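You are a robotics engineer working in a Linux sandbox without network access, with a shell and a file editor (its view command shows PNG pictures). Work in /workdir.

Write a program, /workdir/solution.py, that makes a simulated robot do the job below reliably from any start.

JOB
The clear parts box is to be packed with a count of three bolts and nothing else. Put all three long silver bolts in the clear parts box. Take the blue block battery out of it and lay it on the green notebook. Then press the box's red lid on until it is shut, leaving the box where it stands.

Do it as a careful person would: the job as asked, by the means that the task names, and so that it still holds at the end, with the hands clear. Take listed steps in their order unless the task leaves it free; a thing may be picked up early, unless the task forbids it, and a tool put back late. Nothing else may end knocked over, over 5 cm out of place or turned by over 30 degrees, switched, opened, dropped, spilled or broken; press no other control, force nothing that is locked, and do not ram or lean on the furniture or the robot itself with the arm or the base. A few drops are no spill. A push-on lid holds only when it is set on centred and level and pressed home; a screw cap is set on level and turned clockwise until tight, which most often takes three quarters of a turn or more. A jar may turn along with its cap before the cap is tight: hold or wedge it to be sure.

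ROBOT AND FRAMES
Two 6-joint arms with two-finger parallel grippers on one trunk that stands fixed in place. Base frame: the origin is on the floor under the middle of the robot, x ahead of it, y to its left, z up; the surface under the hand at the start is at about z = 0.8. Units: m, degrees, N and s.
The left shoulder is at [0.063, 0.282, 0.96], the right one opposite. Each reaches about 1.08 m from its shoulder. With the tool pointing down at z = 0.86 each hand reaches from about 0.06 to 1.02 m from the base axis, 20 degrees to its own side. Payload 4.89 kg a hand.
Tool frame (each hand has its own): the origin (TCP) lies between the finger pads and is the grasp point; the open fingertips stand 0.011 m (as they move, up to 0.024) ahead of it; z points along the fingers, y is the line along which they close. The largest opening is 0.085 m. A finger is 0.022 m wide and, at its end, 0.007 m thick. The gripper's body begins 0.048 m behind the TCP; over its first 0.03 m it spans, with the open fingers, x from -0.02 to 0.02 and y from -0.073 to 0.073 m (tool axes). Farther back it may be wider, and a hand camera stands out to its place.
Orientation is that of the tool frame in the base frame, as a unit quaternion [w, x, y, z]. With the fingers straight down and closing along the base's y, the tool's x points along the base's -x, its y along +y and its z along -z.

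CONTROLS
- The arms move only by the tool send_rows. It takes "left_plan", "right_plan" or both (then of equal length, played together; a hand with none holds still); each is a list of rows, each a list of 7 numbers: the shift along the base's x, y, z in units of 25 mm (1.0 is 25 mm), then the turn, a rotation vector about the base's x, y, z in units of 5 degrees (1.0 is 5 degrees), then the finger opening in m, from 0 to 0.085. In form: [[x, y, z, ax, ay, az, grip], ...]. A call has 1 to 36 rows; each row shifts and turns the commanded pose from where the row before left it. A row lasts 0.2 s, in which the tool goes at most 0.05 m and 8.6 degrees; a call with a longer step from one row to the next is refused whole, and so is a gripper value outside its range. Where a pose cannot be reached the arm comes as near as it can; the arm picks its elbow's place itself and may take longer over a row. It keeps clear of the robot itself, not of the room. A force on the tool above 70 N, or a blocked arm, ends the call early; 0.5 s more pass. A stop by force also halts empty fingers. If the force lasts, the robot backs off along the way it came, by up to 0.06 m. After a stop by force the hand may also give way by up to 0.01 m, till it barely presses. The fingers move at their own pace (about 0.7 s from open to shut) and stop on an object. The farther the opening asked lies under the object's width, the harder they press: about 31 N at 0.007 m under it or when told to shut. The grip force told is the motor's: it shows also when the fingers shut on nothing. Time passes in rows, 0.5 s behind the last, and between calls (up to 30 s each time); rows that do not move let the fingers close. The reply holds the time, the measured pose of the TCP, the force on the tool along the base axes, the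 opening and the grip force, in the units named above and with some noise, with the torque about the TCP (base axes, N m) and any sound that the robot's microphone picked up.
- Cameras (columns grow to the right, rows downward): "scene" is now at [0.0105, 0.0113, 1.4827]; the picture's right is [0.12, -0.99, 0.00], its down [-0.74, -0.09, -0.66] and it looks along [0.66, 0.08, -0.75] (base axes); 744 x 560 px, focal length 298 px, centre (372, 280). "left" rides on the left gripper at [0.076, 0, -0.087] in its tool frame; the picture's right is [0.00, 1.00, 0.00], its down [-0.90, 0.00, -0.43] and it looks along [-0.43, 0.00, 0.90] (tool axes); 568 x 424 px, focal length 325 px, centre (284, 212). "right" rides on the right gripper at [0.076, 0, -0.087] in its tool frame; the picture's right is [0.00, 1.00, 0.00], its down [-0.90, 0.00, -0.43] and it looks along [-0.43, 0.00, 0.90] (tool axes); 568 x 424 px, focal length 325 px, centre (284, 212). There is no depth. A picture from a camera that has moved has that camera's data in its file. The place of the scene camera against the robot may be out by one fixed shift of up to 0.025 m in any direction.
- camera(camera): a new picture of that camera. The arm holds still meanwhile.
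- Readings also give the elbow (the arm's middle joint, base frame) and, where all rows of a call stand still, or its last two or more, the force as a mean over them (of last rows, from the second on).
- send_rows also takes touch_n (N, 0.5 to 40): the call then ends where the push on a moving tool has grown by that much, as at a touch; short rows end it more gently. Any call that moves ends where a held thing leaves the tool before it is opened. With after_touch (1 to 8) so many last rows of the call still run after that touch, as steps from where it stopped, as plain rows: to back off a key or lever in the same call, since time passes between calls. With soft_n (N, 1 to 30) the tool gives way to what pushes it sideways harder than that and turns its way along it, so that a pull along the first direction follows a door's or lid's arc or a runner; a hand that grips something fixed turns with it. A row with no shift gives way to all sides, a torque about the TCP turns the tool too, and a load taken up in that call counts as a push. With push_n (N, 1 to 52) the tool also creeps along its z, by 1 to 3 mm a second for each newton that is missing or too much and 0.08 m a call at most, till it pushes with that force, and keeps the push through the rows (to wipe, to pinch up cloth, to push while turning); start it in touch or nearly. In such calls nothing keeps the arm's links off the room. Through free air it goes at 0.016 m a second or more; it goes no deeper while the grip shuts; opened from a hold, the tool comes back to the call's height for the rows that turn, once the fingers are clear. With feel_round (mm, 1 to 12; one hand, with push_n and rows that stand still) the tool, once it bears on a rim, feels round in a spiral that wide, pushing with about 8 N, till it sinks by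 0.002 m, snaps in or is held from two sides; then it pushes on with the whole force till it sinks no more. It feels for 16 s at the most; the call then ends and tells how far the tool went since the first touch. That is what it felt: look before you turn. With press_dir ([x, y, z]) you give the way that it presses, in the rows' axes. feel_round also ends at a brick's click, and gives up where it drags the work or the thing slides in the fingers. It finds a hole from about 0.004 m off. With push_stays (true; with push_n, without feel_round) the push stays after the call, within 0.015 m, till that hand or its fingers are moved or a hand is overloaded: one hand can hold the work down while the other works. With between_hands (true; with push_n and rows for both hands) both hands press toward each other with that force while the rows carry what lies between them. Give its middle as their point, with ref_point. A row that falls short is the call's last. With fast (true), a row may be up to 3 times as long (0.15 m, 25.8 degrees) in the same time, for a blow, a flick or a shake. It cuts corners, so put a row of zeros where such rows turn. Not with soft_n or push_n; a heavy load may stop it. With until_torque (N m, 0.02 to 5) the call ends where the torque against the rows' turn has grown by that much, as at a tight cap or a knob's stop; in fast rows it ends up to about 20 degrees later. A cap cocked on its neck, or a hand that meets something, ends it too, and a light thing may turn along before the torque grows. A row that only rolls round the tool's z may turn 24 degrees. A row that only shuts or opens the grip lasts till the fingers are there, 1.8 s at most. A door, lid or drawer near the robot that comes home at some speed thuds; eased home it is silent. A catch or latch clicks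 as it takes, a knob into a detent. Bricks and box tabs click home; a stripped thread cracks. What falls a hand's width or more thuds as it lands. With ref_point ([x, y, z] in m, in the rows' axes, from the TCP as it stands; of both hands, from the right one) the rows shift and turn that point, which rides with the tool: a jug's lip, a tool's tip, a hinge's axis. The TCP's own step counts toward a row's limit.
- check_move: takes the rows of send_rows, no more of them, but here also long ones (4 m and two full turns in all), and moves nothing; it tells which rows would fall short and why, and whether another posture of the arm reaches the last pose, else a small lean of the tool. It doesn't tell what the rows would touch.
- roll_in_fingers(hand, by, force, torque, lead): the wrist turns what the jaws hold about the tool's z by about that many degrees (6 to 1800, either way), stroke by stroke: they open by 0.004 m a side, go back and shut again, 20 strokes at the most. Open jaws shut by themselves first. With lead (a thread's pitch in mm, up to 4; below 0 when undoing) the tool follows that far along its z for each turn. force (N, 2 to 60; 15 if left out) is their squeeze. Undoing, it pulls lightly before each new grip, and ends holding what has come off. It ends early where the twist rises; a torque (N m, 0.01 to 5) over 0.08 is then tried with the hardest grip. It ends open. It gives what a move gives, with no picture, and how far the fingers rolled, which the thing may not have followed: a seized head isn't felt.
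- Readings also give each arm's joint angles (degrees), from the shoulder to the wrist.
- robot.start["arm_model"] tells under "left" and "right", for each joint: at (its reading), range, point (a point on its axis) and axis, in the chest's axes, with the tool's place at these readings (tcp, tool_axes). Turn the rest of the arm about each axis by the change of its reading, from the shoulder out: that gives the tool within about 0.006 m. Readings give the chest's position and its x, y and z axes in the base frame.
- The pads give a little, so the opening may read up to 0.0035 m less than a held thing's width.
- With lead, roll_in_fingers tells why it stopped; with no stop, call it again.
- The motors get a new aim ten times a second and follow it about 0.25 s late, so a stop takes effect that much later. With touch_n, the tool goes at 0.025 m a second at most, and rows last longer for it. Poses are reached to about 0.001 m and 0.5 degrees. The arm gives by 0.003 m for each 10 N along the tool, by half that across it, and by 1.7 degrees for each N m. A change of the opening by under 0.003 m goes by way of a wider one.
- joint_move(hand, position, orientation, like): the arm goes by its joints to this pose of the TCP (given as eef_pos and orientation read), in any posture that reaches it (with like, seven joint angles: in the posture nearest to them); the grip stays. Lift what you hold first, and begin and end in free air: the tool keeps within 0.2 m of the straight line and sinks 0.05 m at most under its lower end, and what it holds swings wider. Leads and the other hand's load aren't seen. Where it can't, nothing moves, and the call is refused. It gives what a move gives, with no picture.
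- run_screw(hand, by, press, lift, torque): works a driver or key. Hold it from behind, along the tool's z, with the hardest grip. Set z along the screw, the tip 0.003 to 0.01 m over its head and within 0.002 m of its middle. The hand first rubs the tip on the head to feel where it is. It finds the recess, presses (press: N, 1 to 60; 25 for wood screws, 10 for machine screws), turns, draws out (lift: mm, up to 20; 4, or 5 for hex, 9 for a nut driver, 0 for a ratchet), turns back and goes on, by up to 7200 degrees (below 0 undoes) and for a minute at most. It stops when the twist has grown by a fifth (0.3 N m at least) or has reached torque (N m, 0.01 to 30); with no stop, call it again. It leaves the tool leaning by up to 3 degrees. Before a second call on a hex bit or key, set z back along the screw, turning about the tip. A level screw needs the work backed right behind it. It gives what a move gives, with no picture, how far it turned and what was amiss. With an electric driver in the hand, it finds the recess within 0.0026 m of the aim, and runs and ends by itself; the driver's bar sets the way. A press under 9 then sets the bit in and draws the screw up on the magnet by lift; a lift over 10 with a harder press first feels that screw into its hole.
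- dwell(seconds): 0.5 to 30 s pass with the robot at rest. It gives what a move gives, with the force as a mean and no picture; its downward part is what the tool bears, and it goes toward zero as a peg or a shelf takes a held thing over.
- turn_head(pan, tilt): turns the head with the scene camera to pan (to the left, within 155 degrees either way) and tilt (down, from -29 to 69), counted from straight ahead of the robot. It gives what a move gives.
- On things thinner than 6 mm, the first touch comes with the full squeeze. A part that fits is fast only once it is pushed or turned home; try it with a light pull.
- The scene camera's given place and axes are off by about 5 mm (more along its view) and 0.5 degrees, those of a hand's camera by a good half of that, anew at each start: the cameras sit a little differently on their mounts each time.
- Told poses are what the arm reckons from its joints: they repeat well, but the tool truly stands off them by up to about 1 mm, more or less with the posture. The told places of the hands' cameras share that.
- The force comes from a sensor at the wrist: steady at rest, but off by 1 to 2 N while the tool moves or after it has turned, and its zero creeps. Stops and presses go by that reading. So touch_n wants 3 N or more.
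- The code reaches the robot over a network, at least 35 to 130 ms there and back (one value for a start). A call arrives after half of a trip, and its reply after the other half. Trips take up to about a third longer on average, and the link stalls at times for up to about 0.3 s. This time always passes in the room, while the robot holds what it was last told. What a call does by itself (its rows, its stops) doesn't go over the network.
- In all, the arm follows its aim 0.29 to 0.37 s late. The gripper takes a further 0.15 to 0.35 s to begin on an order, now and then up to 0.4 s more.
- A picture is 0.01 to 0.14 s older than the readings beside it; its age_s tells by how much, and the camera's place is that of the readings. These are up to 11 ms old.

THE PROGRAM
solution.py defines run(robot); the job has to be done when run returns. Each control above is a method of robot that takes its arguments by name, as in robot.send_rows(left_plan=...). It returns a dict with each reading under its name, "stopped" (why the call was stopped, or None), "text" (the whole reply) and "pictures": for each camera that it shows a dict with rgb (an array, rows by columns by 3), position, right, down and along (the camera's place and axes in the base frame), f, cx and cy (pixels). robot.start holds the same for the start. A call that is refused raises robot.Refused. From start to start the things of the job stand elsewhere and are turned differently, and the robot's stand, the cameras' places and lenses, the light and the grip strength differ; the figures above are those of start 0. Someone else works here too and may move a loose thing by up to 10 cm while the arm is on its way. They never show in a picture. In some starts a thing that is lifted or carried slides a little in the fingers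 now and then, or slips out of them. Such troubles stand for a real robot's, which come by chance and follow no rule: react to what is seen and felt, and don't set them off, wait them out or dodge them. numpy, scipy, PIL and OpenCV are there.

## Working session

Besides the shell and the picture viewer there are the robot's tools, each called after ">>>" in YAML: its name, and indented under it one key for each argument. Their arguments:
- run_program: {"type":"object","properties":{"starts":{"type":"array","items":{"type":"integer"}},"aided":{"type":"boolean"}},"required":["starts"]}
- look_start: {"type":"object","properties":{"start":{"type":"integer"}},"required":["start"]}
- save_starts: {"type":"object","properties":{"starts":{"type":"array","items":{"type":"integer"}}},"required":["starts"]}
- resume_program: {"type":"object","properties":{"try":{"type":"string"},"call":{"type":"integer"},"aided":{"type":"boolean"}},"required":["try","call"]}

Start 0 reads:
clock: 0.0
left_eef_pos: [0.5603, 0.296, 1.1194]
left_orientation: [-0.001, 0.0, 1.0, 0.0]
left_force: [0.0, 0.0, 0.0]
left_wrist_torque: [0.0, 0.0, 0.0]
left_finger_gap: 0.0851
left_gripper_force: 0.1
left_joint angles: [-1.1, 0.9, 0.0, 92.5, 93.4, 90.0, -1.1]
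left_elbow: [0.0669, 0.413, 1.3851]
right_eef_pos: [0.6288, -0.267, 1.085]
right_orientation: [0.0, 0.0, 1.0, 0.0]
right_force: [0.0, 0.0, 0.0]
right_wrist_torque: [0.0, 0.0, 0.0]
right_finger_gap: 0.0851
right_gripper_force: 0.1
right_joint angles: [1.9, 11.5, 0.0, 85.8, 97.3, 90.0, 1.9]
right_elbow: [0.1439, -0.41, 1.3771]
chest position: [0.0, 0.0001, 0.96]
chest axes: [[1.0, 0.0002, 0.0], [-0.0002, 1.0, 0.0], [0.0, 0.0, 1.0]]
head pan, tilt: [6.7, 48.6]
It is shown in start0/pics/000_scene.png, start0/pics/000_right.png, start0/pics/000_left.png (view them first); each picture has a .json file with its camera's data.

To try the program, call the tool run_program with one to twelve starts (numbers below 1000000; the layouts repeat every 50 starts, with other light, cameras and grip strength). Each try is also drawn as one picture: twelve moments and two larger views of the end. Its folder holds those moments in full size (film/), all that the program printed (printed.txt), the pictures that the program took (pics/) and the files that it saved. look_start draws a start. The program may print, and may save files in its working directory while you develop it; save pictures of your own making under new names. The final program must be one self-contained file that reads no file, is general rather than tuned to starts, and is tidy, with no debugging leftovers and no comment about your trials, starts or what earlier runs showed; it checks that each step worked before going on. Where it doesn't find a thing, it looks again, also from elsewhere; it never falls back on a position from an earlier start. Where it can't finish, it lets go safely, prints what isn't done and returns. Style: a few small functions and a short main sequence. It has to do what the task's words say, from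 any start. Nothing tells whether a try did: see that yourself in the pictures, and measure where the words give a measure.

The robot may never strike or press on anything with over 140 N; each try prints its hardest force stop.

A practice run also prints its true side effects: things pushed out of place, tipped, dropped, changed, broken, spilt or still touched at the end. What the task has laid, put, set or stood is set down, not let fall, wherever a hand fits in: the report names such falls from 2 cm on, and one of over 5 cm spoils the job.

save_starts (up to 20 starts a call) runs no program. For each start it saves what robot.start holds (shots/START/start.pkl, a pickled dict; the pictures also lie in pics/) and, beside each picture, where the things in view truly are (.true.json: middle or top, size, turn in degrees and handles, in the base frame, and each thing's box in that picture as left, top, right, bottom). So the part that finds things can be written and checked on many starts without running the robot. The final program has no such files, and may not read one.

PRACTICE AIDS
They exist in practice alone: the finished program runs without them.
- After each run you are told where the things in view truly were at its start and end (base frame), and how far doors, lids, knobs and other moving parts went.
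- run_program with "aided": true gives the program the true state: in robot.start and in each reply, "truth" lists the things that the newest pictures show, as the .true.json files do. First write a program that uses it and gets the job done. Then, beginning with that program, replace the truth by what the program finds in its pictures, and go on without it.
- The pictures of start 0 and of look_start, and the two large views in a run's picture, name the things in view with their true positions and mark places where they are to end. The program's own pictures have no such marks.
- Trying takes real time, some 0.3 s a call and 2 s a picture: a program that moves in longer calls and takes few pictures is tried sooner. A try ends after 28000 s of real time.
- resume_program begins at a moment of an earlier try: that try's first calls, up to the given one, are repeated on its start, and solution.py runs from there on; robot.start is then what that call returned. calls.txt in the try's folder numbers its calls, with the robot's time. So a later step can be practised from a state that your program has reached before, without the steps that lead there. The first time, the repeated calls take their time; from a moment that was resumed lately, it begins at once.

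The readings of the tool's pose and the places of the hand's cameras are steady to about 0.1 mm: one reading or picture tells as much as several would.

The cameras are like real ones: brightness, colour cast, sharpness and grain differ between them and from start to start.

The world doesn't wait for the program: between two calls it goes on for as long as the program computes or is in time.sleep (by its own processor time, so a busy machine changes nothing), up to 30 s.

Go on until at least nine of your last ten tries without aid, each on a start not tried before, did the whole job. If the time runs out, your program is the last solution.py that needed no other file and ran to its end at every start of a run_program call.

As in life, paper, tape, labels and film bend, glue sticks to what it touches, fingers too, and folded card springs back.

```bash
cd /workdir; ls -laR . | head -50; cat start0/pics/*.json; nproc; python3 -c "import cv2, scipy, numpy; print(cv2.__version__, scipy.__version__, numpy.__version__)"
```

```text
.:
total 16
drwxr-xr-x  4 agent agent 4096 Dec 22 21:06 .
drwxr-xr-x 22 root  root  4096 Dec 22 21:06 ..
drwxr-xr-x  2 agent agent 4096 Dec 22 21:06 pics
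drwxr-xr-x  3 agent agent 4096 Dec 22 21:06 start0

./pics:
total 8
drwxr-xr-x 2 agent agent 4096 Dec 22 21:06 .
drwxr-xr-x 4 agent agent 4096 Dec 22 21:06 ..

./start0:
total 12
drwxr-xr-x 3 agent agent 4096 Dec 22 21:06 .
drwxr-xr-x 4 agent agent 4096 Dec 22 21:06 ..
drwxr-xr-x 2 agent agent 4096 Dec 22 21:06 pics

./start0/pics:
total 1300
drwxr-xr-x 2 agent agent   4096 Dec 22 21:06 .
drwxr-xr-x 3 agent agent   4096 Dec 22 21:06 ..
-rw-r--r-- 1 agent agent    195 Jan  1  1970 000_left.json
-rw-r--r-- 1 agent agent 298545 Jan  1  1970 000_left.png
-rw-r--r-- 1 agent agent    196 Jan  1  1970 000_right.json
-rw-r--r-- 1 agent agent 324819 Jan  1  1970 000_right.png
-rw-r--r-- 1 agent agent    194 Jan  1  1970 000_scene.json
-rw-r--r-- 1 agent agent 680264 Jan  1  1970 000_scene.png
{"position": [0.4837, 0.296, 1.2062], "right": [0.0006, 1.0, 0.0003], "down": [0.9037, -0.0008, 0.4281], "along": [0.4281, -0.0001, -0.9037], "f": 324.8, "cx": 284.0, "cy": 212.0, "age_s": 0.042}{"position": [0.5546, -0.2666, 1.1726], "right": [0.0009, 1.0, 0.0014], "down": [0.9032, -0.0014, 0.4292], "along": [0.4292, 0.0009, -0.9032], "f": 324.8, "cx": 284.0, "cy": 212.0, "age_s": 0.047}{"position": [0.0105, 0.0113, 1.4827], "right": [0.117, -0.9931, 0.0], "down": [-0.7448, -0.0877, -0.6615], "along": [0.657, 0.0774, -0.75], "f": 298.0, "cx": 372.0, "cy": 280.0, "age_s": 0.033}2
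4.12.0 1.16.1 2.3.5
```

View /workdir/start0/pics/000_scene.png

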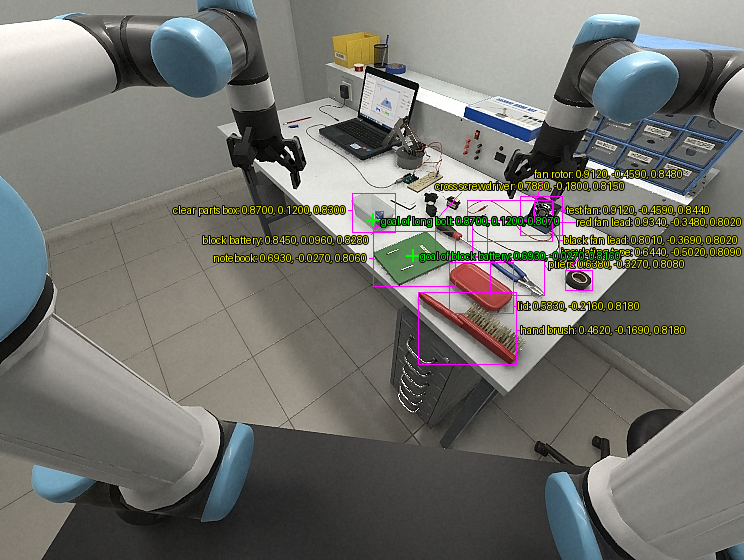

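View /workdir/start0/pics/000_right.png

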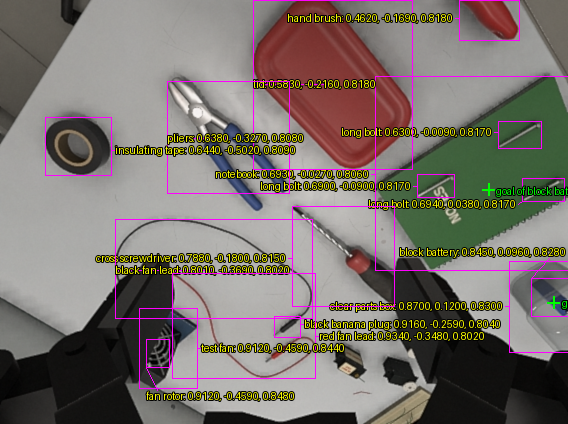

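View /workdir/start0/pics/000_left.png

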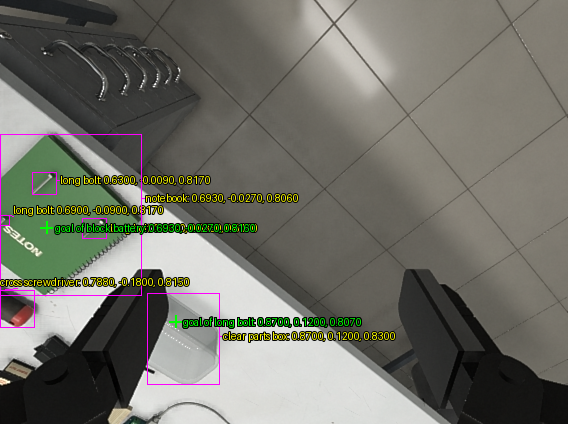

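>>> save_starts:
  starts: [0,1,2,3,4,5,6,7,8,9,10,11,12,13,14,15,16,17,18,19]

```text
shots/0: start.pkl, pics/000_scene.true.json, pics/000_right.true.json, pics/000_left.true.json
shots/1: start.pkl, pics/000_scene.true.json, pics/000_right.true.json, pics/000_left.true.json
shots/2: start.pkl, pics/000_scene.true.json, pics/000_right.true.json, pics/000_left.true.json
shots/3: start.pkl, pics/000_scene.true.json, pics/000_right.true.json, pics/000_left.true.json
shots/4: start.pkl, pics/000_scene.true.json, pics/000_right.true.json, pics/000_left.true.json
shots/5: start.pkl, pics/000_scene.true.json, pics/000_right.true.json, pics/000_left.true.json
shots/6: start.pkl, pics/000_scene.true.json, pics/000_right.true.json, pics/000_left.true.json
shots/7: start.pkl, pics/000_scene.true.json, pics/000_right.true.json, pics/000_left.true.json
shots/8: start.pkl, pics/000_scene.true.json, pics/000_right.true.json, pics/000_left.true.json
shots/9: start.pkl, pics/000_scene.true.json, pics/000_right.true.json, pics/000_left.true.json
shots/10: start.pkl, pics/000_scene.true.json, pics/000_right.true.json, pics/000_left.true.json
shots/11: start.pkl, pics/000_scene.true.json, pics/000_right.true.json, pics/000_left.true.json
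shots/12: start.pkl, pics/000_scene.true.json, pics/000_right.true.json, pics/000_left.true.json
shots/13: start.pkl, pics/000_scene.true.json, pics/000_right.true.json, pics/000_left.true.json
shots/14: start.pkl, pics/000_scene.true.json, pics/000_right.true.json, pics/000_left.true.json
shots/15: start.pkl, pics/000_scene.true.json, pics/000_right.true.json, pics/000_left.true.json
shots/16: start.pkl, pics/000_scene.true.json, pics/000_right.true.json, pics/000_left.true.json
shots/17: start.pkl, pics/000_scene.true.json, pics/000_right.true.json, pics/000_left.true.json
shots/18: start.pkl, pics/000_scene.true.json, pics/000_right.true.json, pics/000_left.true.json
shots/19: start.pkl, pics/000_scene.true.json, pics/000_right.true.json, pics/000_left.true.json
```

```bash
cd /workdir; ls -R shots | head -40; cat shots/0/pics/*scene*.true.json
```

```text
shots:
0
1
10
11
12
13
14
15
16
17
18
19
2
3
4
5
6
7
8
9

shots/0:
pics
start.pkl

shots/0/pics:
000_left.json
000_left.png
000_left.true.json
000_right.json
000_right.png
000_right.true.json
000_scene.json
000_scene.png
000_scene.true.json

shots/1:
pics
start.pkl
{"time_s": 0.0, "things": [{"name": "long bolt", "centre": [0.63, -0.009, 0.817], "size": [0.043, 0.007, 0.008], "yaw": 127.0, "tilt": 0, "foot_top_z": [0.813, 0.821]}, {"name": "clear parts box", "centre": [0.87, 0.12, 0.83], "size": [0.162, 0.09, 0.061], "yaw": -135.0, "tilt": 0, "foot_top_z": [0.8, 0.861], "box": [352, 193, 395, 232]}, {"name": "long bolt", "centre": [0.69, -0.09, 0.817], "size": [0.043, 0.007, 0.008], "yaw": 127.0, "tilt": 0, "foot_top_z": [0.813, 0.821]}, {"name": "long bolt", "centre": [0.694, 0.038, 0.817], "size": [0.043, 0.007, 0.008], "yaw": 127.0, "tilt": 0, "foot_top_z": [0.813, 0.821]}, {"name": "block battery", "centre": [0.845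, 0.096, 0.828], "size": [0.026, 0.018, 0.048], "yaw": -135.0, "tilt": 0, "foot_top_z": [0.804, 0.852], "box": [375, 211, 383, 226]}, {"name": "notebook", "centre": [0.693, -0.027, 0.806], "size": [0.155, 0.21, 0.013], "yaw": -143.0, "tilt": 0, "foot_top_z": [0.8, 0.813], "box": [373, 231, 455, 286]}, {"name": "lid", "centre": [0.583, -0.216, 0.818], "size": [0.17, 0.098, 0.017], "yaw": -135.0, "tilt": 0, "foot_top_z": [0.81, 0.827], "box": [449, 262, 513, 313]}, {"name": "pliers", "centre": [0.638, -0.327, 0.808], "size": [0.173, 0.04, 0.016], "yaw": -143.0, "tilt": 1, "foot_top_z": [0.798, 0.817], "handles": [[0.675, -0.308, 0.807]], "box": [490, 260, 544, 295]}, {"name": "cross screwdriver", "centre": [0.788, -0.18, 0.815], "size": [0.204, 0.034, 0.031], "yaw": -131.0, "tilt": 0, "foot_top_z": [0.8, 0.831], "handles": [[0.825, -0.137, 0.815]], "box": [435, 220, 487, 256]}, {"name": "hand brush", "centre": [0.462, -0.169, 0.818], "size": [0.284, 0.036, 0.078], "yaw": -132.0, "tilt": 90, "foot_top_z": [0.8, 0.836], "handles": [[0.501, -0.089, 0.818]], "box": [418, 292, 516, 364]}, {"name": "black fan lead", "centre": [0.801, -0.369, 0.802], "corners": [[0.863, -0.496, 0.804], [0.903, -0.245, 0.804], [0.835, -0.24, 0.802], [0.756, -0.462, 0.801]], "top_z": 0.805, "box": [472, 220, 559, 257]}, {"name": "insulating tape", "centre": [0.644, -0.502, 0.809], "size": [0.062, 0.062, 0.019], "yaw": -135.0, "tilt": 0, "foot_top_z": [0.8, 0.819], "box": [565, 270, 592, 290]}, {"name": "black banana plug", "centre": [0.916, -0.259, 0.804], "size": [0.009, 0.009, 0.038], "yaw": -135.0, "tilt": 90, "foot_top_z": [0.8, 0.809]}, {"name": "fan rotor", "centre": [0.912, -0.459, 0.848], "moves": "turns", "axis": [0.71, -0.71, 0.0], "pivot": [0.912, -0.459, 0.848], "now": 0.0, "shut_open":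 [0.0, 360.0], "box": [534, 203, 553, 222]}, {"name": "red fan lead", "centre": [0.934, -0.348, 0.802], "corners": [[0.855, -0.487, 0.804], [1.036, -0.295, 0.801], [0.963, -0.219, 0.802], [0.818, -0.454, 0.801]], "top_z": 0.805, "box": [467, 200, 552, 241]}, {"name": "test fan", "centre": [0.912, -0.459, 0.844], "size": [0.1, 0.07, 0.088], "yaw": -135.0, "tilt": 0, "foot_top_z": [0.8, 0.888], "box": [520, 196, 562, 235]}]}
```

```bash
cd /workdir; cat > tr.py <<'E'
import json,pickle,glob,sys,numpy as np
def truth(s):
    T={}
    for c in ('scene','left','right'):
        for t in json.load(open(f'shots/{s}/pics/000_{c}.true.json'))['things']:
            T[(t['name'],tuple(t['centre']))]=t
    return list(T.values())
if __name__=='__main__':
  names=set()
  for s in range(int(sys.argv[1]),int(sys.argv[2])):
    st=pickle.load(open(f'shots/{s}/start.pkl','rb'))
    print('==',s,st['left_eef_pos'],st['right_eef_pos'],st['chest position'],st['head pan, tilt'],st['pictures']['scene']['f'],st['pictures']['left']['f'])
    for t in sorted(truth(s),key=lambda t:t['name']):
        names.add(t['name'])
        if t['name'] in('long bolt','clear parts box','block battery','notebook','lid'): print('  ',t['name'],t['centre'],t['size'],t['yaw'],t['tilt'],t['foot_top_z'])
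  print(names)
E
python3 tr.py 0 20; python3 -c "
import pickle
st=pickle.load(open('shots/0/start.pkl','rb'))
for k,v in st.items():
    if k!='pictures': print(k,':',v)
print({k:(v if k!='rgb' else (v.shape,v.dtype)) for k,v in st['pictures']['left'].items()})
"
python3 -c "
from PIL import Image
for k in range(3):
  W=Image.new('RGB',(744*3,560*2))
  for i in range(6):
    W.paste(Image.open(f'shots/{k*6+i}/pics/000_scene.png'),(744*(i%3),560*(i//3)))
  W.save(f'pics/m{k}.png')
"
```

```text
== 0 [0.5603, 0.296, 1.1194] [0.6288, -0.267, 1.085] [0.0, 0.0001, 0.96] [6.7, 48.6] 298.0 324.8
   block battery [0.845, 0.096, 0.828] [0.026, 0.018, 0.048] -135.0 0 [0.804, 0.852]
   clear parts box [0.87, 0.12, 0.83] [0.162, 0.09, 0.061] -135.0 0 [0.8, 0.861]
   lid [0.583, -0.216, 0.818] [0.17, 0.098, 0.017] -135.0 0 [0.81, 0.827]
   long bolt [0.63, -0.009, 0.817] [0.043, 0.007, 0.008] 127.0 0 [0.813, 0.821]
   long bolt [0.69, -0.09, 0.817] [0.043, 0.007, 0.008] 127.0 0 [0.813, 0.821]
   long bolt [0.694, 0.038, 0.817] [0.043, 0.007, 0.008] 127.0 0 [0.813, 0.821]
   notebook [0.693, -0.027, 0.806] [0.155, 0.21, 0.013] -143.0 0 [0.8, 0.813]
== 1 [0.627, 0.3801, 1.1218] [0.5973, -0.2151, 1.1063] [0.0, -0.0, 0.9601] [-2.6, 47.8] 332.2 324.8
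   block battery [0.88, 0.131, 0.828] [0.026, 0.018, 0.048] -135.0 0 [0.804, 0.852]
   clear parts box [0.905, 0.156, 0.83] [0.162, 0.09, 0.061] -135.0 0 [0.8, 0.861]
   lid [0.619, -0.18, 0.818] [0.17, 0.098, 0.017] -135.0 0 [0.81, 0.827]
   long bolt [0.725, 0.105, 0.817] [0.043, 0.007, 0.008] 40.0 0 [0.813, 0.821]
   long bolt [0.648, 0.042, 0.817] [0.043, 0.007, 0.008] 40.0 0 [0.813, 0.821]
   long bolt [0.776, 0.044, 0.817] [0.043, 0.007, 0.008] 40.0 0 [0.813, 0.821]
   notebook [0.711, 0.042, 0.806] [0.155, 0.21, 0.013] 130.0 0 [0.8, 0.813]
== 2 [0.6214, 0.3848, 1.1228] [0.547, -0.2355, 1.0928] [-0.0001, -0.0001, 0.9597] [-8.6, 29.6] 294.3 324.8
   block battery [0.951, 0.131, 0.828] [0.026, 0.018, 0.048] -135.0 0 [0.804, 0.852]
   clear parts box [0.976, 0.156, 0.83] [0.162, 0.09, 0.061] -135.0 0 [0.8, 0.861]
   lid [0.689, -0.18, 0.818] [0.17, 0.098, 0.017] -135.0 0 [0.81, 0.827]
   long bolt [0.688, 0.025, 0.817] [0.043, 0.007, 0.008] 134.0 0 [0.813, 0.821]
   long bolt [0.746, 0.08, 0.817] [0.043, 0.007, 0.008] 134.0 0 [0.813, 0.821]
   notebook [0.752, 0.016, 0.806] [0.155, 0.21, 0.013] -136.0 0 [0.8, 0.813]
== 3 [0.6125, 0.3528, 1.0864] [0.5266, -0.1925, 1.1739] [-0.0002, -0.0001, 0.9599] [2.6, 32.4] 308.7 324.8
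   block battery [0.951, 0.131, 0.828] [0.026, 0.018, 0.048] -135.0 0 [0.804, 0.852]
   clear parts box [0.976, 0.156, 0.83] [0.162, 0.09, 0.061] -135.0 0 [0.8, 0.861]
   lid [0.689, -0.18, 0.818] [0.17, 0.098, 0.017] -135.0 0 [0.81, 0.827]
   long bolt [0.712, 0.001, 0.817] [0.043, 0.007, 0.008] 136.0 0 [0.813, 0.821]
   long bolt [0.784, -0.069, 0.817] [0.043, 0.007, 0.008] 136.0 0 [0.813, 0.821]
   long bolt [0.768, 0.058, 0.817] [0.043, 0.007, 0.008] 136.0 0 [0.813, 0.821]
   notebook [0.777, -0.006, 0.806] [0.155, 0.21, 0.013] -134.0 0 [0.8, 0.813]
== 4 [0.6093, 0.2524, 1.1476] [0.555, -0.2529, 1.1585] [0.0001, -0.0001, 0.96] [-0.5, 44.5] 361.9 324.8
   block battery [0.916, 0.096, 0.828] [0.026, 0.018, 0.048] -135.0 0 [0.804, 0.852]
   clear parts box [0.94, 0.12, 0.83] [0.162, 0.09, 0.061] -135.0 0 [0.8, 0.861]
   lid [0.654, -0.216, 0.818] [0.17, 0.098, 0.017] -135.0 0 [0.81, 0.827]
   long bolt [0.753, -0.072, 0.817] [0.043, 0.007, 0.008] -129.0 0 [0.813, 0.821]
   long bolt [0.815, 0.006, 0.817] [0.043, 0.007, 0.008] -129.0 0 [0.813, 0.821]
   long bolt [0.69, -0.022, 0.817] [0.043, 0.007, 0.008] -129.0 0 [0.813, 0.821]
   notebook [0.754, -0.007, 0.806] [0.155, 0.21, 0.013] -39.0 0 [0.8, 0.813]
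== 5 [0.5079, 0.2373, 1.1803] [0.5244, -0.1965, 1.1788] [0.0001, 0.0001, 0.96] [2.7, 45.7] 359.0 324.8
   block battery [0.845, 0.095, 0.828] [0.026, 0.018, 0.048] -135.0 0 [0.804, 0.852]
   clear parts box [0.87, 0.12, 0.83] [0.162, 0.09, 0.061] -135.0 0 [0.8, 0.861]
   lid [0.583, -0.216, 0.818] [0.17, 0.098, 0.017] -135.0 0 [0.81, 0.827]
   long bolt [0.587, -0.001, 0.817] [0.043, 0.007, 0.008] 143.0 0 [0.813, 0.821]
   long bolt [0.667, -0.061, 0.817] [0.043, 0.007, 0.008] 143.0 0 [0.813, 0.821]
   long bolt [0.635, 0.063, 0.817] [0.043, 0.007, 0.008] 143.0 0 [0.813, 0.821]
   notebook [0.652, 0.0, 0.806] [0.155, 0.21, 0.013] -127.0 0 [0.8, 0.813]
== 6 [0.585, 0.2676, 1.1299] [0.5323, -0.1754, 1.1299] [0.0001, 0.0, 0.9598] [-13.2, 39.2] 292.0 324.8
   block battery [0.88, 0.131, 0.828] [0.026, 0.018, 0.048] -135.0 0 [0.804, 0.852]
   clear parts box [0.905, 0.156, 0.83] [0.162, 0.09, 0.061] -135.0 0 [0.8, 0.861]
   lid [0.619, -0.18, 0.818] [0.17, 0.098, 0.017] -135.0 0 [0.81, 0.827]
   long bolt [0.701, 0.089, 0.817] [0.043, 0.007, 0.008] -25.0 0 [0.813, 0.821]
   long bolt [0.758, -0.025, 0.817] [0.043, 0.007, 0.008] -25.0 0 [0.813, 0.821]
   notebook [0.728, 0.033, 0.806] [0.155, 0.21, 0.013] 65.0 0 [0.8, 0.813]
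== 7 [0.5259, 0.3065, 1.1499] [0.5487, -0.2257, 1.1247] [-0.0001, -0.0001, 0.9601] [1.1, 34.9] 291.2 324.8
   block battery [0.88, 0.131, 0.828] [0.026, 0.018, 0.048] -135.0 0 [0.804, 0.852]
   clear parts box [0.905, 0.156, 0.83] [0.162, 0.09, 0.061] -135.0 0 [0.8, 0.861]
   lid [0.619, -0.18, 0.818] [0.17, 0.098, 0.017] -135.0 0 [0.81, 0.827]
   long bolt [0.672, 0.035, 0.817] [0.043, 0.007, 0.008] 141.0 0 [0.813, 0.821]
   long bolt [0.749, -0.028, 0.817] [0.043, 0.007, 0.008] 141.0 0 [0.813, 0.821]
   long bolt [0.722, 0.097, 0.817] [0.043, 0.007, 0.008] 141.0 0 [0.813, 0.821]
   notebook [0.737, 0.034, 0.806] [0.155, 0.21, 0.013] -129.0 0 [0.8, 0.813]
== 8 [0.5322, 0.3362, 1.1519] [0.5344, -0.1693, 1.1409] [-0.0, 0.0002, 0.9601] [-1.7, 37.9] 337.9 324.8
   block battery [0.845, 0.166, 0.828] [0.026, 0.018, 0.048] -135.0 0 [0.804, 0.852]
   clear parts box [0.87, 0.191, 0.83] [0.162, 0.09, 0.061] -135.0 0 [0.8, 0.861]
   lid [0.583, -0.145, 0.818] [0.17, 0.098, 0.017] -135.0 0 [0.81, 0.827]
   long bolt [0.733, 0.087, 0.817] [0.043, 0.007, 0.008] -41.0 0 [0.813, 0.821]
   long bolt [0.658, 0.153, 0.817] [0.043, 0.007, 0.008] -41.0 0 [0.813, 0.821]
   long bolt [0.68, 0.027, 0.817] [0.043, 0.007, 0.008] -41.0 0 [0.813, 0.821]
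   notebook [0.668, 0.091, 0.806] [0.155, 0.21, 0.013] 49.0 0 [0.8, 0.813]
== 9 [0.5078, 0.238, 1.1624] [0.5319, -0.1761, 1.0963] [0.0, 0.0, 0.9599] [-16.0, 49.5] 342.1 324.8
   block battery [0.845, 0.095, 0.828] [0.026, 0.018, 0.048] -135.0 0 [0.804, 0.852]
   clear parts box [0.87, 0.12, 0.83] [0.162, 0.09, 0.061] -135.0 0 [0.8, 0.861]
   lid [0.583, -0.216, 0.818] [0.17, 0.098, 0.017] -135.0 0 [0.81, 0.827]
   long bolt [0.653, -0.047, 0.817] [0.043, 0.007, 0.008] -147.0 0 [0.813, 0.821]
   long bolt [0.609, 0.02, 0.817] [0.043, 0.007, 0.008] -147.0 0 [0.813, 0.821]
   notebook [0.674, 0.015, 0.806] [0.155, 0.21, 0.013] -57.0 0 [0.8, 0.813]
== 10 [0.5848, 0.3148, 1.1146] [0.5426, -0.1395, 1.1528] [0.0001, 0.0, 0.96] [-11.8, 38.6] 300.7 324.8
   block battery [0.88, 0.131, 0.828] [0.026, 0.018, 0.048] -135.0 0 [0.804, 0.852]
   clear parts box [0.905, 0.156, 0.83] [0.162, 0.09, 0.061] -135.0 0 [0.8, 0.861]
   lid [0.619, -0.18, 0.818] [0.17, 0.098, 0.017] -135.0 0 [0.81, 0.827]
   long bolt [0.725, -0.031, 0.817] [0.043, 0.007, 0.008] -138.0 0 [0.813, 0.821]
   long bolt [0.799, 0.036, 0.817] [0.043, 0.007, 0.008] -138.0 0 [0.813, 0.821]
   long bolt [0.671, 0.028, 0.817] [0.043, 0.007, 0.008] -138.0 0 [0.813, 0.821]
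   notebook [0.736, 0.033, 0.806] [0.155, 0.21, 0.013] -48.0 0 [0.8, 0.813]
== 11 [0.5937, 0.2319, 1.1487] [0.6112, -0.2567, 1.1418] [-0.0, -0.0, 0.9601] [-2.9, 48.9] 320.4 324.8
   block battery [0.845, 0.096, 0.828] [0.026, 0.018, 0.048] -135.0 0 [0.804, 0.852]
   clear parts box [0.87, 0.12, 0.83] [0.162, 0.09, 0.061] -135.0 0 [0.8, 0.861]
   lid [0.583, -0.216, 0.818] [0.17, 0.098, 0.017] -135.0 0 [0.81, 0.827]
   long bolt [0.741, 0.003, 0.817] [0.043, 0.007, 0.008] -34.0 0 [0.813, 0.821]
   long bolt [0.658, 0.059, 0.817] [0.043, 0.007, 0.008] -34.0 0 [0.813, 0.821]
   long bolt [0.696, -0.063, 0.817] [0.043, 0.007, 0.008] -34.0 0 [0.813, 0.821]
   notebook [0.676, -0.001, 0.806] [0.155, 0.21, 0.013] 56.0 0 [0.8, 0.813]
== 12 [0.5063, 0.2407, 1.1018] [0.4965, -0.2595, 1.1508] [0.0, -0.0001, 0.96] [6.4, 43.8] 319.8 324.8
   block battery [0.916, 0.096, 0.828] [0.026, 0.018, 0.048] -135.0 0 [0.804, 0.852]
   clear parts box [0.94, 0.12, 0.83] [0.162, 0.09, 0.061] -135.0 0 [0.8, 0.861]
   lid [0.654, -0.216, 0.818] [0.17, 0.098, 0.017] -135.0 0 [0.81, 0.827]
   long bolt [0.749, -0.08, 0.817] [0.043, 0.007, 0.008] -140.0 0 [0.813, 0.821]
   long bolt [0.698, -0.018, 0.817] [0.043, 0.007, 0.008] -140.0 0 [0.813, 0.821]
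   notebook [0.763, -0.016, 0.806] [0.155, 0.21, 0.013] -50.0 0 [0.8, 0.813]
== 13 [0.5287, 0.1844, 1.0995] [0.6396, -0.3179, 1.0788] [-0.0001, -0.0001, 0.9599] [11.6, 35.8] 301.3 324.8
   block battery [0.845, 0.096, 0.828] [0.026, 0.018, 0.048] -135.0 0 [0.804, 0.852]
   clear parts box [0.87, 0.12, 0.83] [0.162, 0.09, 0.061] -135.0 0 [0.8, 0.861]
   lid [0.583, -0.216, 0.818] [0.17, 0.098, 0.017] -135.0 0 [0.81, 0.827]
   long bolt [0.777, -0.04, 0.817] [0.043, 0.007, 0.008] -46.0 0 [0.813, 0.821]
   long bolt [0.708, 0.032, 0.817] [0.043, 0.007, 0.008] -46.0 0 [0.813, 0.821]
   long bolt [0.72, -0.096, 0.817] [0.043, 0.007, 0.008] -46.0 0 [0.813, 0.821]
   notebook [0.713, -0.031, 0.806] [0.155, 0.21, 0.013] 44.0 0 [0.8, 0.813]
== 14 [0.5174, 0.2148, 1.0852] [0.525, -0.1967, 1.1693] [-0.0, 0.0, 0.9599] [-1.1, 47.6] 290.6 324.8
   block battery [0.88, 0.131, 0.828] [0.026, 0.018, 0.048] -135.0 0 [0.804, 0.852]
   clear parts box [0.905, 0.156, 0.83] [0.162, 0.09, 0.061] -135.0 0 [0.8, 0.861]
   lid [0.619, -0.18, 0.818] [0.17, 0.098, 0.017] -135.0 0 [0.81, 0.827]
   long bolt [0.755, 0.004, 0.817] [0.043, 0.007, 0.008] -45.0 0 [0.813, 0.821]
   long bolt [0.685, 0.075, 0.817] [0.043, 0.007, 0.008] -45.0 0 [0.813, 0.821]
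   long bolt [0.698, -0.052, 0.817] [0.043, 0.007, 0.008] -45.0 0 [0.813, 0.821]
   notebook [0.69, 0.013, 0.806] [0.155, 0.21, 0.013] 45.0 0 [0.8, 0.813]
== 15 [0.5702, 0.4014, 1.1578] [0.5468, -0.1213, 1.1182] [0.0001, -0.0001, 0.9599] [-14.6, 46.5] 320.0 324.8
   block battery [0.916, 0.166, 0.828] [0.026, 0.018, 0.048] -135.0 0 [0.804, 0.852]
   clear parts box [0.94, 0.191, 0.83] [0.162, 0.09, 0.061] -135.0 0 [0.8, 0.861]
   lid [0.654, -0.145, 0.818] [0.17, 0.098, 0.017] -135.0 0 [0.81, 0.827]
   long bolt [0.815, 0.082, 0.817] [0.043, 0.007, 0.008] -36.0 0 [0.813, 0.821]
   long bolt [0.734, 0.141, 0.817] [0.043, 0.007, 0.008] -36.0 0 [0.813, 0.821]
   long bolt [0.768, 0.017, 0.817] [0.043, 0.007, 0.008] -36.0 0 [0.813, 0.821]
   notebook [0.75, 0.08, 0.806] [0.155, 0.21, 0.013] 54.0 0 [0.8, 0.813]
== 16 [0.5151, 0.221, 1.1615] [0.6275, -0.2923, 1.1287] [0.0001, -0.0, 0.9601] [-13.5, 38.1] 337.7 324.8
   block battery [0.88, 0.131, 0.828] [0.026, 0.018, 0.048] -135.0 0 [0.804, 0.852]
   clear parts box [0.905, 0.156, 0.83] [0.162, 0.09, 0.061] -135.0 0 [0.8, 0.861]
   lid [0.619, -0.18, 0.818] [0.17, 0.098, 0.017] -135.0 0 [0.81, 0.827]
   long bolt [0.679, -0.012, 0.817] [0.043, 0.007, 0.008] 134.0 0 [0.813, 0.821]
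   long bolt [0.748, -0.083, 0.817] [0.043, 0.007, 0.008] 134.0 0 [0.813, 0.821]
   long bolt [0.736, 0.044, 0.817] [0.043, 0.007, 0.008] 134.0 0 [0.813, 0.821]
   notebook [0.743, -0.021, 0.806] [0.155, 0.21, 0.013] -136.0 0 [0.8, 0.813]
== 17 [0.4948, 0.2627, 1.165] [0.4654, -0.0923, 1.1792] [0.0002, 0.0001, 0.96] [3.8, 40.9] 315.1 324.8
   block battery [0.88, 0.202, 0.828] [0.026, 0.018, 0.048] -135.0 0 [0.804, 0.852]
   clear parts box [0.905, 0.226, 0.83] [0.162, 0.09, 0.061] -135.0 0 [0.8, 0.861]
   lid [0.619, -0.11, 0.818] [0.17, 0.098, 0.017] -135.0 0 [0.81, 0.827]
   long bolt [0.765, 0.11, 0.817] [0.043, 0.007, 0.008] -32.0 0 [0.813, 0.821]
   long bolt [0.68, 0.163, 0.817] [0.043, 0.007, 0.008] -32.0 0 [0.813, 0.821]
   long bolt [0.722, 0.042, 0.817] [0.043, 0.007, 0.008] -32.0 0 [0.813, 0.821]
   notebook [0.7, 0.103, 0.806] [0.155, 0.21, 0.013] 58.0 0 [0.8, 0.813]
== 18 [0.6082, 0.4623, 1.1123] [0.5517, -0.0968, 1.0948] [0.0001, 0.0002, 0.9601] [-10.4, 35.8] 359.3 324.8
   block battery [0.88, 0.202, 0.828] [0.026, 0.018, 0.048] -135.0 0 [0.804, 0.852]
   clear parts box [0.905, 0.226, 0.83] [0.162, 0.09, 0.061] -135.0 0 [0.8, 0.861]
   lid [0.619, -0.109, 0.818] [0.17, 0.098, 0.017] -135.0 0 [0.81, 0.827]
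   long bolt [0.677, 0.109, 0.817] [0.043, 0.007, 0.008] 137.0 0 [0.813, 0.821]
   long bolt [0.749, 0.04, 0.817] [0.043, 0.007, 0.008] 137.0 0 [0.813, 0.821]
   long bolt [0.732, 0.167, 0.817] [0.043, 0.007, 0.008] 137.0 0 [0.813, 0.821]
   notebook [0.742, 0.103, 0.806] [0.155, 0.21, 0.013] -133.0 0 [0.8, 0.813]
== 19 [0.5475, 0.2536, 1.148] [0.6009, -0.2764, 1.1242] [0.0, 0.0, 0.9601] [-1.1, 32.2] 300.6 324.8
   block battery [0.88, 0.131, 0.828] [0.026, 0.018, 0.048] -135.0 0 [0.804, 0.852]
   clear parts box [0.905, 0.156, 0.83] [0.162, 0.09, 0.061] -135.0 0 [0.8, 0.861]
   lid [0.619, -0.18, 0.818] [0.17, 0.098, 0.017] -135.0 0 [0.81, 0.827]
   long bolt [0.808, 0.018, 0.817] [0.043, 0.007, 0.008] -25.0 0 [0.813, 0.821]
   long bolt [0.718, 0.06, 0.817] [0.043, 0.007, 0.008] -25.0 0 [0.813, 0.821]
   long bolt [0.774, -0.054, 0.817] [0.043, 0.007, 0.008] -25.0 0 [0.813, 0.821]
   notebook [0.745, 0.004, 0.806] [0.155, 0.21, 0.013] 65.0 0 [0.8, 0.813]
{'block battery', 'long bolt', 'insulating tape', 'pliers', 'cross screwdriver', 'test fan', 'lid', 'notebook', 'red fan lead', 'fan rotor', 'black banana plug', 'hand brush', 'black fan lead', 'clear parts box'}
stopped : None
text : clock: 0.0
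left_eef_pos: [0.5603, 0.296, 1.1194]
left_orientation: [-0.001, 0.0, 1.0, 0.0]
left_force: [0.0, 0.0, 0.0]
left_wrist_torque: [0.0, 0.0, 0.0]
left_finger_gap: 0.0851
left_gripper_force: 0.1
left_joint angles: [-1.1, 0.9, 0.0, 92.5, 93.4, 90.0, -1.1]
left_elbow: [0.0669, 0.413, 1.3851]
right_eef_pos: [0.6288, -0.267, 1.085]
right_orientation: [0.0, 0.0, 1.0, 0.0]
right_force: [0.0, 0.0, 0.0]
right_wrist_torque: [0.0, 0.0, 0.0]
right_finger_gap: 0.0851
right_gripper_force: 0.1
right_joint angles: [1.9, 11.5, 0.0, 85.8, 97.3, 90.0, 1.9]
right_elbow: [0.1439, -0.41, 1.3771]
chest position: [0.0, 0.0001, 0.96]
chest axes: [[1.0, 0.0002, 0.0], [-0.0002, 1.0, 0.0], [0.0, 0.0, 1.0]]
head pan, tilt: [6.7, 48.6]
clock : 0.0
left_eef_pos : [0.5603, 0.296, 1.1194]
left_orientation : [-0.001, 0.0, 1.0, 0.0]
left_force : [0.0, 0.0, 0.0]
left_wrist_torque : [0.0, 0.0, 0.0]
left_finger_gap : 0.0851
left_gripper_force : 0.1
left_joint angles : [-1.1, 0.9, 0.0, 92.5, 93.4, 90.0, -1.1]
left_elbow : [0.0669, 0.413, 1.3851]
right_eef_pos : [0.6288, -0.267, 1.085]
right_orientation : [0.0, 0.0, 1.0, 0.0]
right_force : [0.0, 0.0, 0.0]
right_wrist_torque : [0.0, 0.0, 0.0]
right_finger_gap : 0.0851
right_gripper_force : 0.1
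right_joint angles : [1.9, 11.5, 0.0, 85.8, 97.3, 90.0, 1.9]
right_elbow : [0.1439, -0.41, 1.3771]
chest position : [0.0, 0.0001, 0.96]
chest axes : [[1.0, 0.0002, 0.0], [-0.0002, 1.0, 0.0], [0.0, 0.0, 1.0]]
head pan, tilt : [6.7, 48.6]
arm_model : {'left': {'at': [-1.15, 0.89, 0.0, 92.53, 93.36, 89.97, -1.12], 'range': [[-170.0, 170.0], [-95.0, 112.0], [0.0, 0.0], [2.0, 164.0], [-66.0, 273.0], [-170.0, 170.0], [-175.0, 175.0]], 'point': [[0.06, 0.42, 0.0], [0.0628, 0.282, 0.0], [0.0628, 0.282, 0.0], [0.0667, 0.4131, 0.4249], [0.4579, 0.421, 0.4016], [0.4605, 0.294, 0.4016], [0.5604, 0.2959, 0.3015]], 'axis': [[0.0, 0.0, -1.0], [-0.0201, 0.9998, 0.0], [0.0, 0.0, 0.0], [-0.0201, 0.9998, 0.0], [0.0201, -0.9998, 0.0], [0.9998, 0.0201, -0.001], [0.001, 0.0006, 1.0]], 'slides': [False, False, False, False, False, False, False], 'tcp': [0.5602, 0.2959, 0.1594], 'tool_axes': [[-1.0, -0.0005, 0.001], [-0.0005, 1.0, -0.0006], [-0.001, -0.0006, -1.0]]}, 'right': {'at': [1.89, 11.48, 0.0, 85.77, 97.27, 89.98, 1.89], 'range': [[-170.0, 170.0], [-95.0, 112.0], [0.0, 0.0], [2.0, 164.0], [-66.0, 273.0], [-170.0, 170.0], [-175.0, 175.0]], 'point': [[0.06, -0.42, 0.0], [0.0555, -0.2821, 0.0], [0.0555, -0.2821, 0.0], [0.1443, -0.4102, 0.4165], [0.5329, -0.3974, 0.367], [0.5288, -0.2705, 0.367], [0.6287, -0.2672, 0.2671]], 'axis': [[0.0, 0.0, 1.0], [-0.0329, 0.9995, 0.0], [0.0, 0.0, 0.0], [-0.0329, 0.9995, 0.0], [0.0329, -0.9995, 0.0], [-0.9995, -0.0329, -0.0004], [0.0004, 0.0004, -1.0]], 'slides': [False, False, False, False, False, False, False], 'tcp': [0.6288, -0.2671, 0.125], 'tool_axes': [[-1.0, 0.0001, -0.0004], [0.0001, 1.0, 0.0004], [0.0004, 0.0004, -1.0]]}}
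{'position': array([0.4837, 0.296 , 1.2062]), 'right': array([6.e-04, 1.e+00, 3.e-04]), 'down': array([ 9.037e-01, -8.000e-04,  4.281e-01]), 'along': array([ 4.281e-01, -1.000e-04, -9.037e-01]), 'f': 324.8, 'cx': 284.0, 'cy': 212.0, 'age_s': 0.042, 'rgb': ((424, 568, 3), dtype('uint8'))}
```

View /workdir/pics/m0.png

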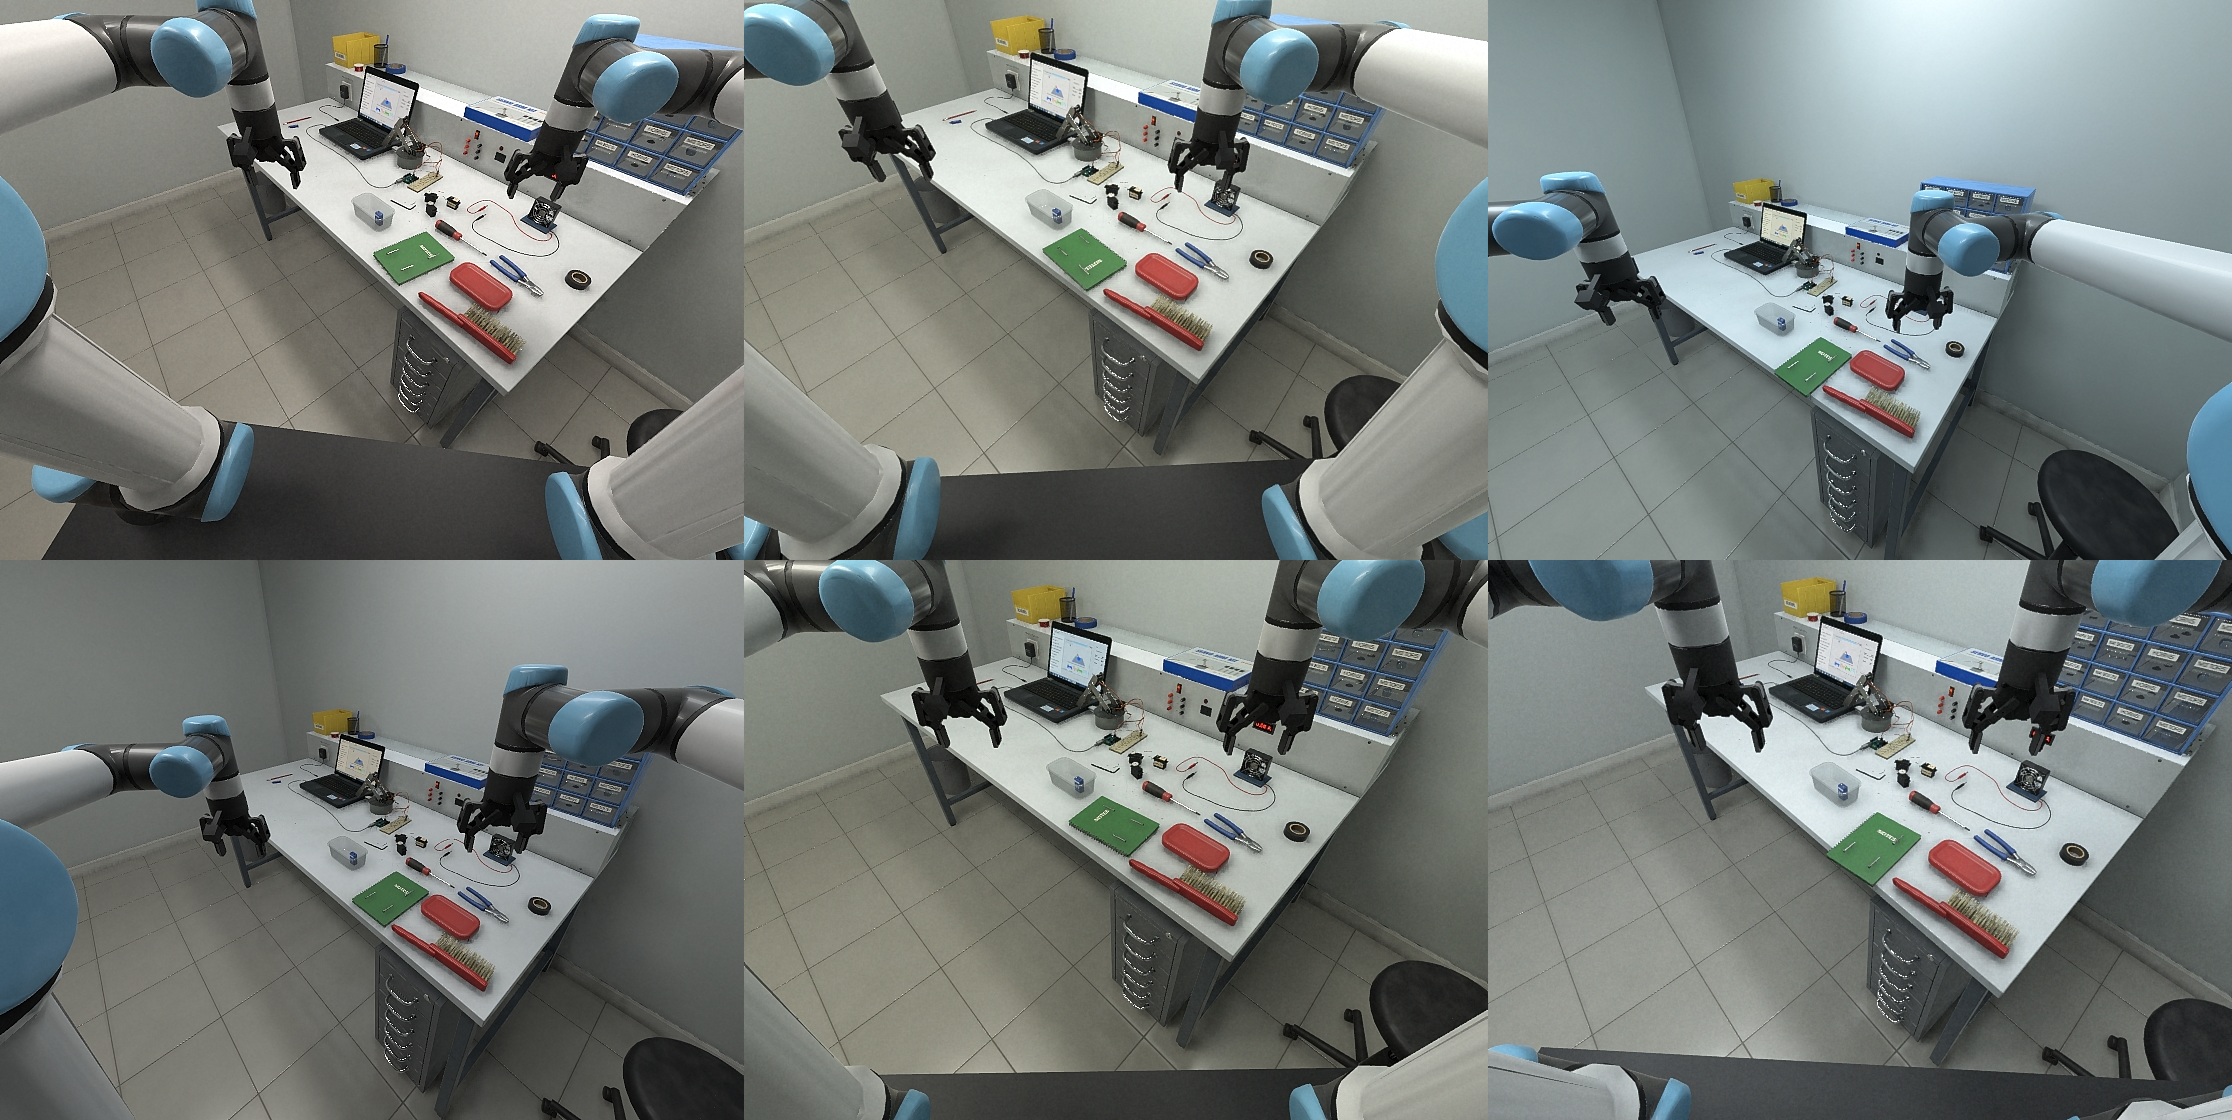

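```bash
cd /workdir; cat > lib0.py <<'E'
import numpy as np, cv2, pickle
from scipy.spatial.transform import Rotation as Rot
def quat(q): return Rot.from_quat([q[1],q[2],q[3],q[0]])
def down(yaw, lean=0.0):
    """tool down, camera on the side opposite to heading yaw; lean tips the fingers toward the heading"""
    return Rot.from_euler('z',yaw,degrees=True)*Rot.from_euler('y',180-lean,degrees=True)
class Arm:
    def __init__(s,robot,side):
        s.r=robot; s.side=side; s.last=robot.start; s.grip=min(0.085,robot.start[side+'_finger_gap']); s.sync(robot.start)
    def sync(s,o):
        s.last=o; s.p=np.array(o[s.side+'_eef_pos']); s.R=quat(o[s.side+'_orientation'])
    def rows(s,p=None,R=None,grip=None,step=0.04,n=None):
        p=s.p if p is None else np.array(p,float); R=s.R if R is None else R
        if grip is not None: s.grip=grip
        d=p-s.p; w=np.degrees((R*s.R.inv()).as_rotvec())
        n=n or max(1,int(np.ceil(max(np.linalg.norm(d)/step,np.linalg.norm(w)/8))))
        return [list(map(float,[*(d/n/0.025),*(w/n/5),s.grip]))]*n,p,R
    def go(s,p=None,R=None,grip=None,step=0.04,hold=0,**kw):
        rows,p,R=s.rows(p,R,grip,step)
        rows=rows+[[0]*6+[s.grip]]*hold
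        for i in range(0,len(rows),36):
            o=s.r.send_rows(**{s.side+'_plan':rows[i:i+36]},**kw)
            if o['stopped']: break
        s.sync(o)
        e=np.linalg.norm(s.p-p); a=np.degrees((R*s.R.inv()).magnitude())
        print(s.side,'go',np.round(p,4),'err',np.round(s.p-p,4),round(a,2),'F',o[s.side+'_force'],'T',o[s.side+'_wrist_torque'],'gap',o[s.side+'_finger_gap'],o[s.side+'_gripper_force'],o['stopped'],o[s.side+'_joint angles'],list(o['pictures']),o['clock'])
        return o
def thing(o,name): return [t for t in o['truth'] if t['name']==name]
E
cat lib0.py > solution.py; cat >> solution.py <<'E'
def run(robot):
    st=robot.start
    print(type(st['truth']), st['truth'] if not isinstance(st['truth'],list) else st['truth'][:2])
    L=Arm(robot,'left'); R=Arm(robot,'right')
    lid=np.array(thing(st,'lid')[0]['centre']); box=np.array(thing(st,'clear parts box')[0]['centre']); nb=np.array(thing(st,'notebook')[0]['centre'])
    o=R.go(lid+[0,0,0.12],down(-45)); print(o['text']); o=robot.camera(camera='right'); print(o['text'], o.keys())
    R.go(lid+[0,0,0.12],down(45)); robot.camera(camera='right')
    d=np.array([.707,-.707,0])
    R.go(lid-d*0.07+[0,0,0.12],down(-45,30)); robot.camera(camera='right')
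    R.go(lid-d*0.07+[0,0,0.07],down(-45,50)); robot.camera(camera='right')
    R.go(lid+[-0.05,-0.1,0.25],down(0))
    L.go(box+[0,0,0.15],down(-45)); robot.camera(camera='left')
    L.go(box+[0,0,0.08],down(-45)); robot.camera(camera='left')
    L.go(box-d*0.07+[0,0,0.06],down(-45,50)); robot.camera(camera='left')
    L.go(box-d*0.1+[0,0,0.04],down(-45,70)); robot.camera(camera='left')
    L.go(box+[0,0,0.15],down(-45))
    L.go(box+[0,0,0.1],down(45)); robot.camera(camera='left')
    L.go(nb+[0,0,0.15],down(0)); robot.camera(camera='left')
    robot.camera(camera='scene')
E
```

```text
(no output)
```

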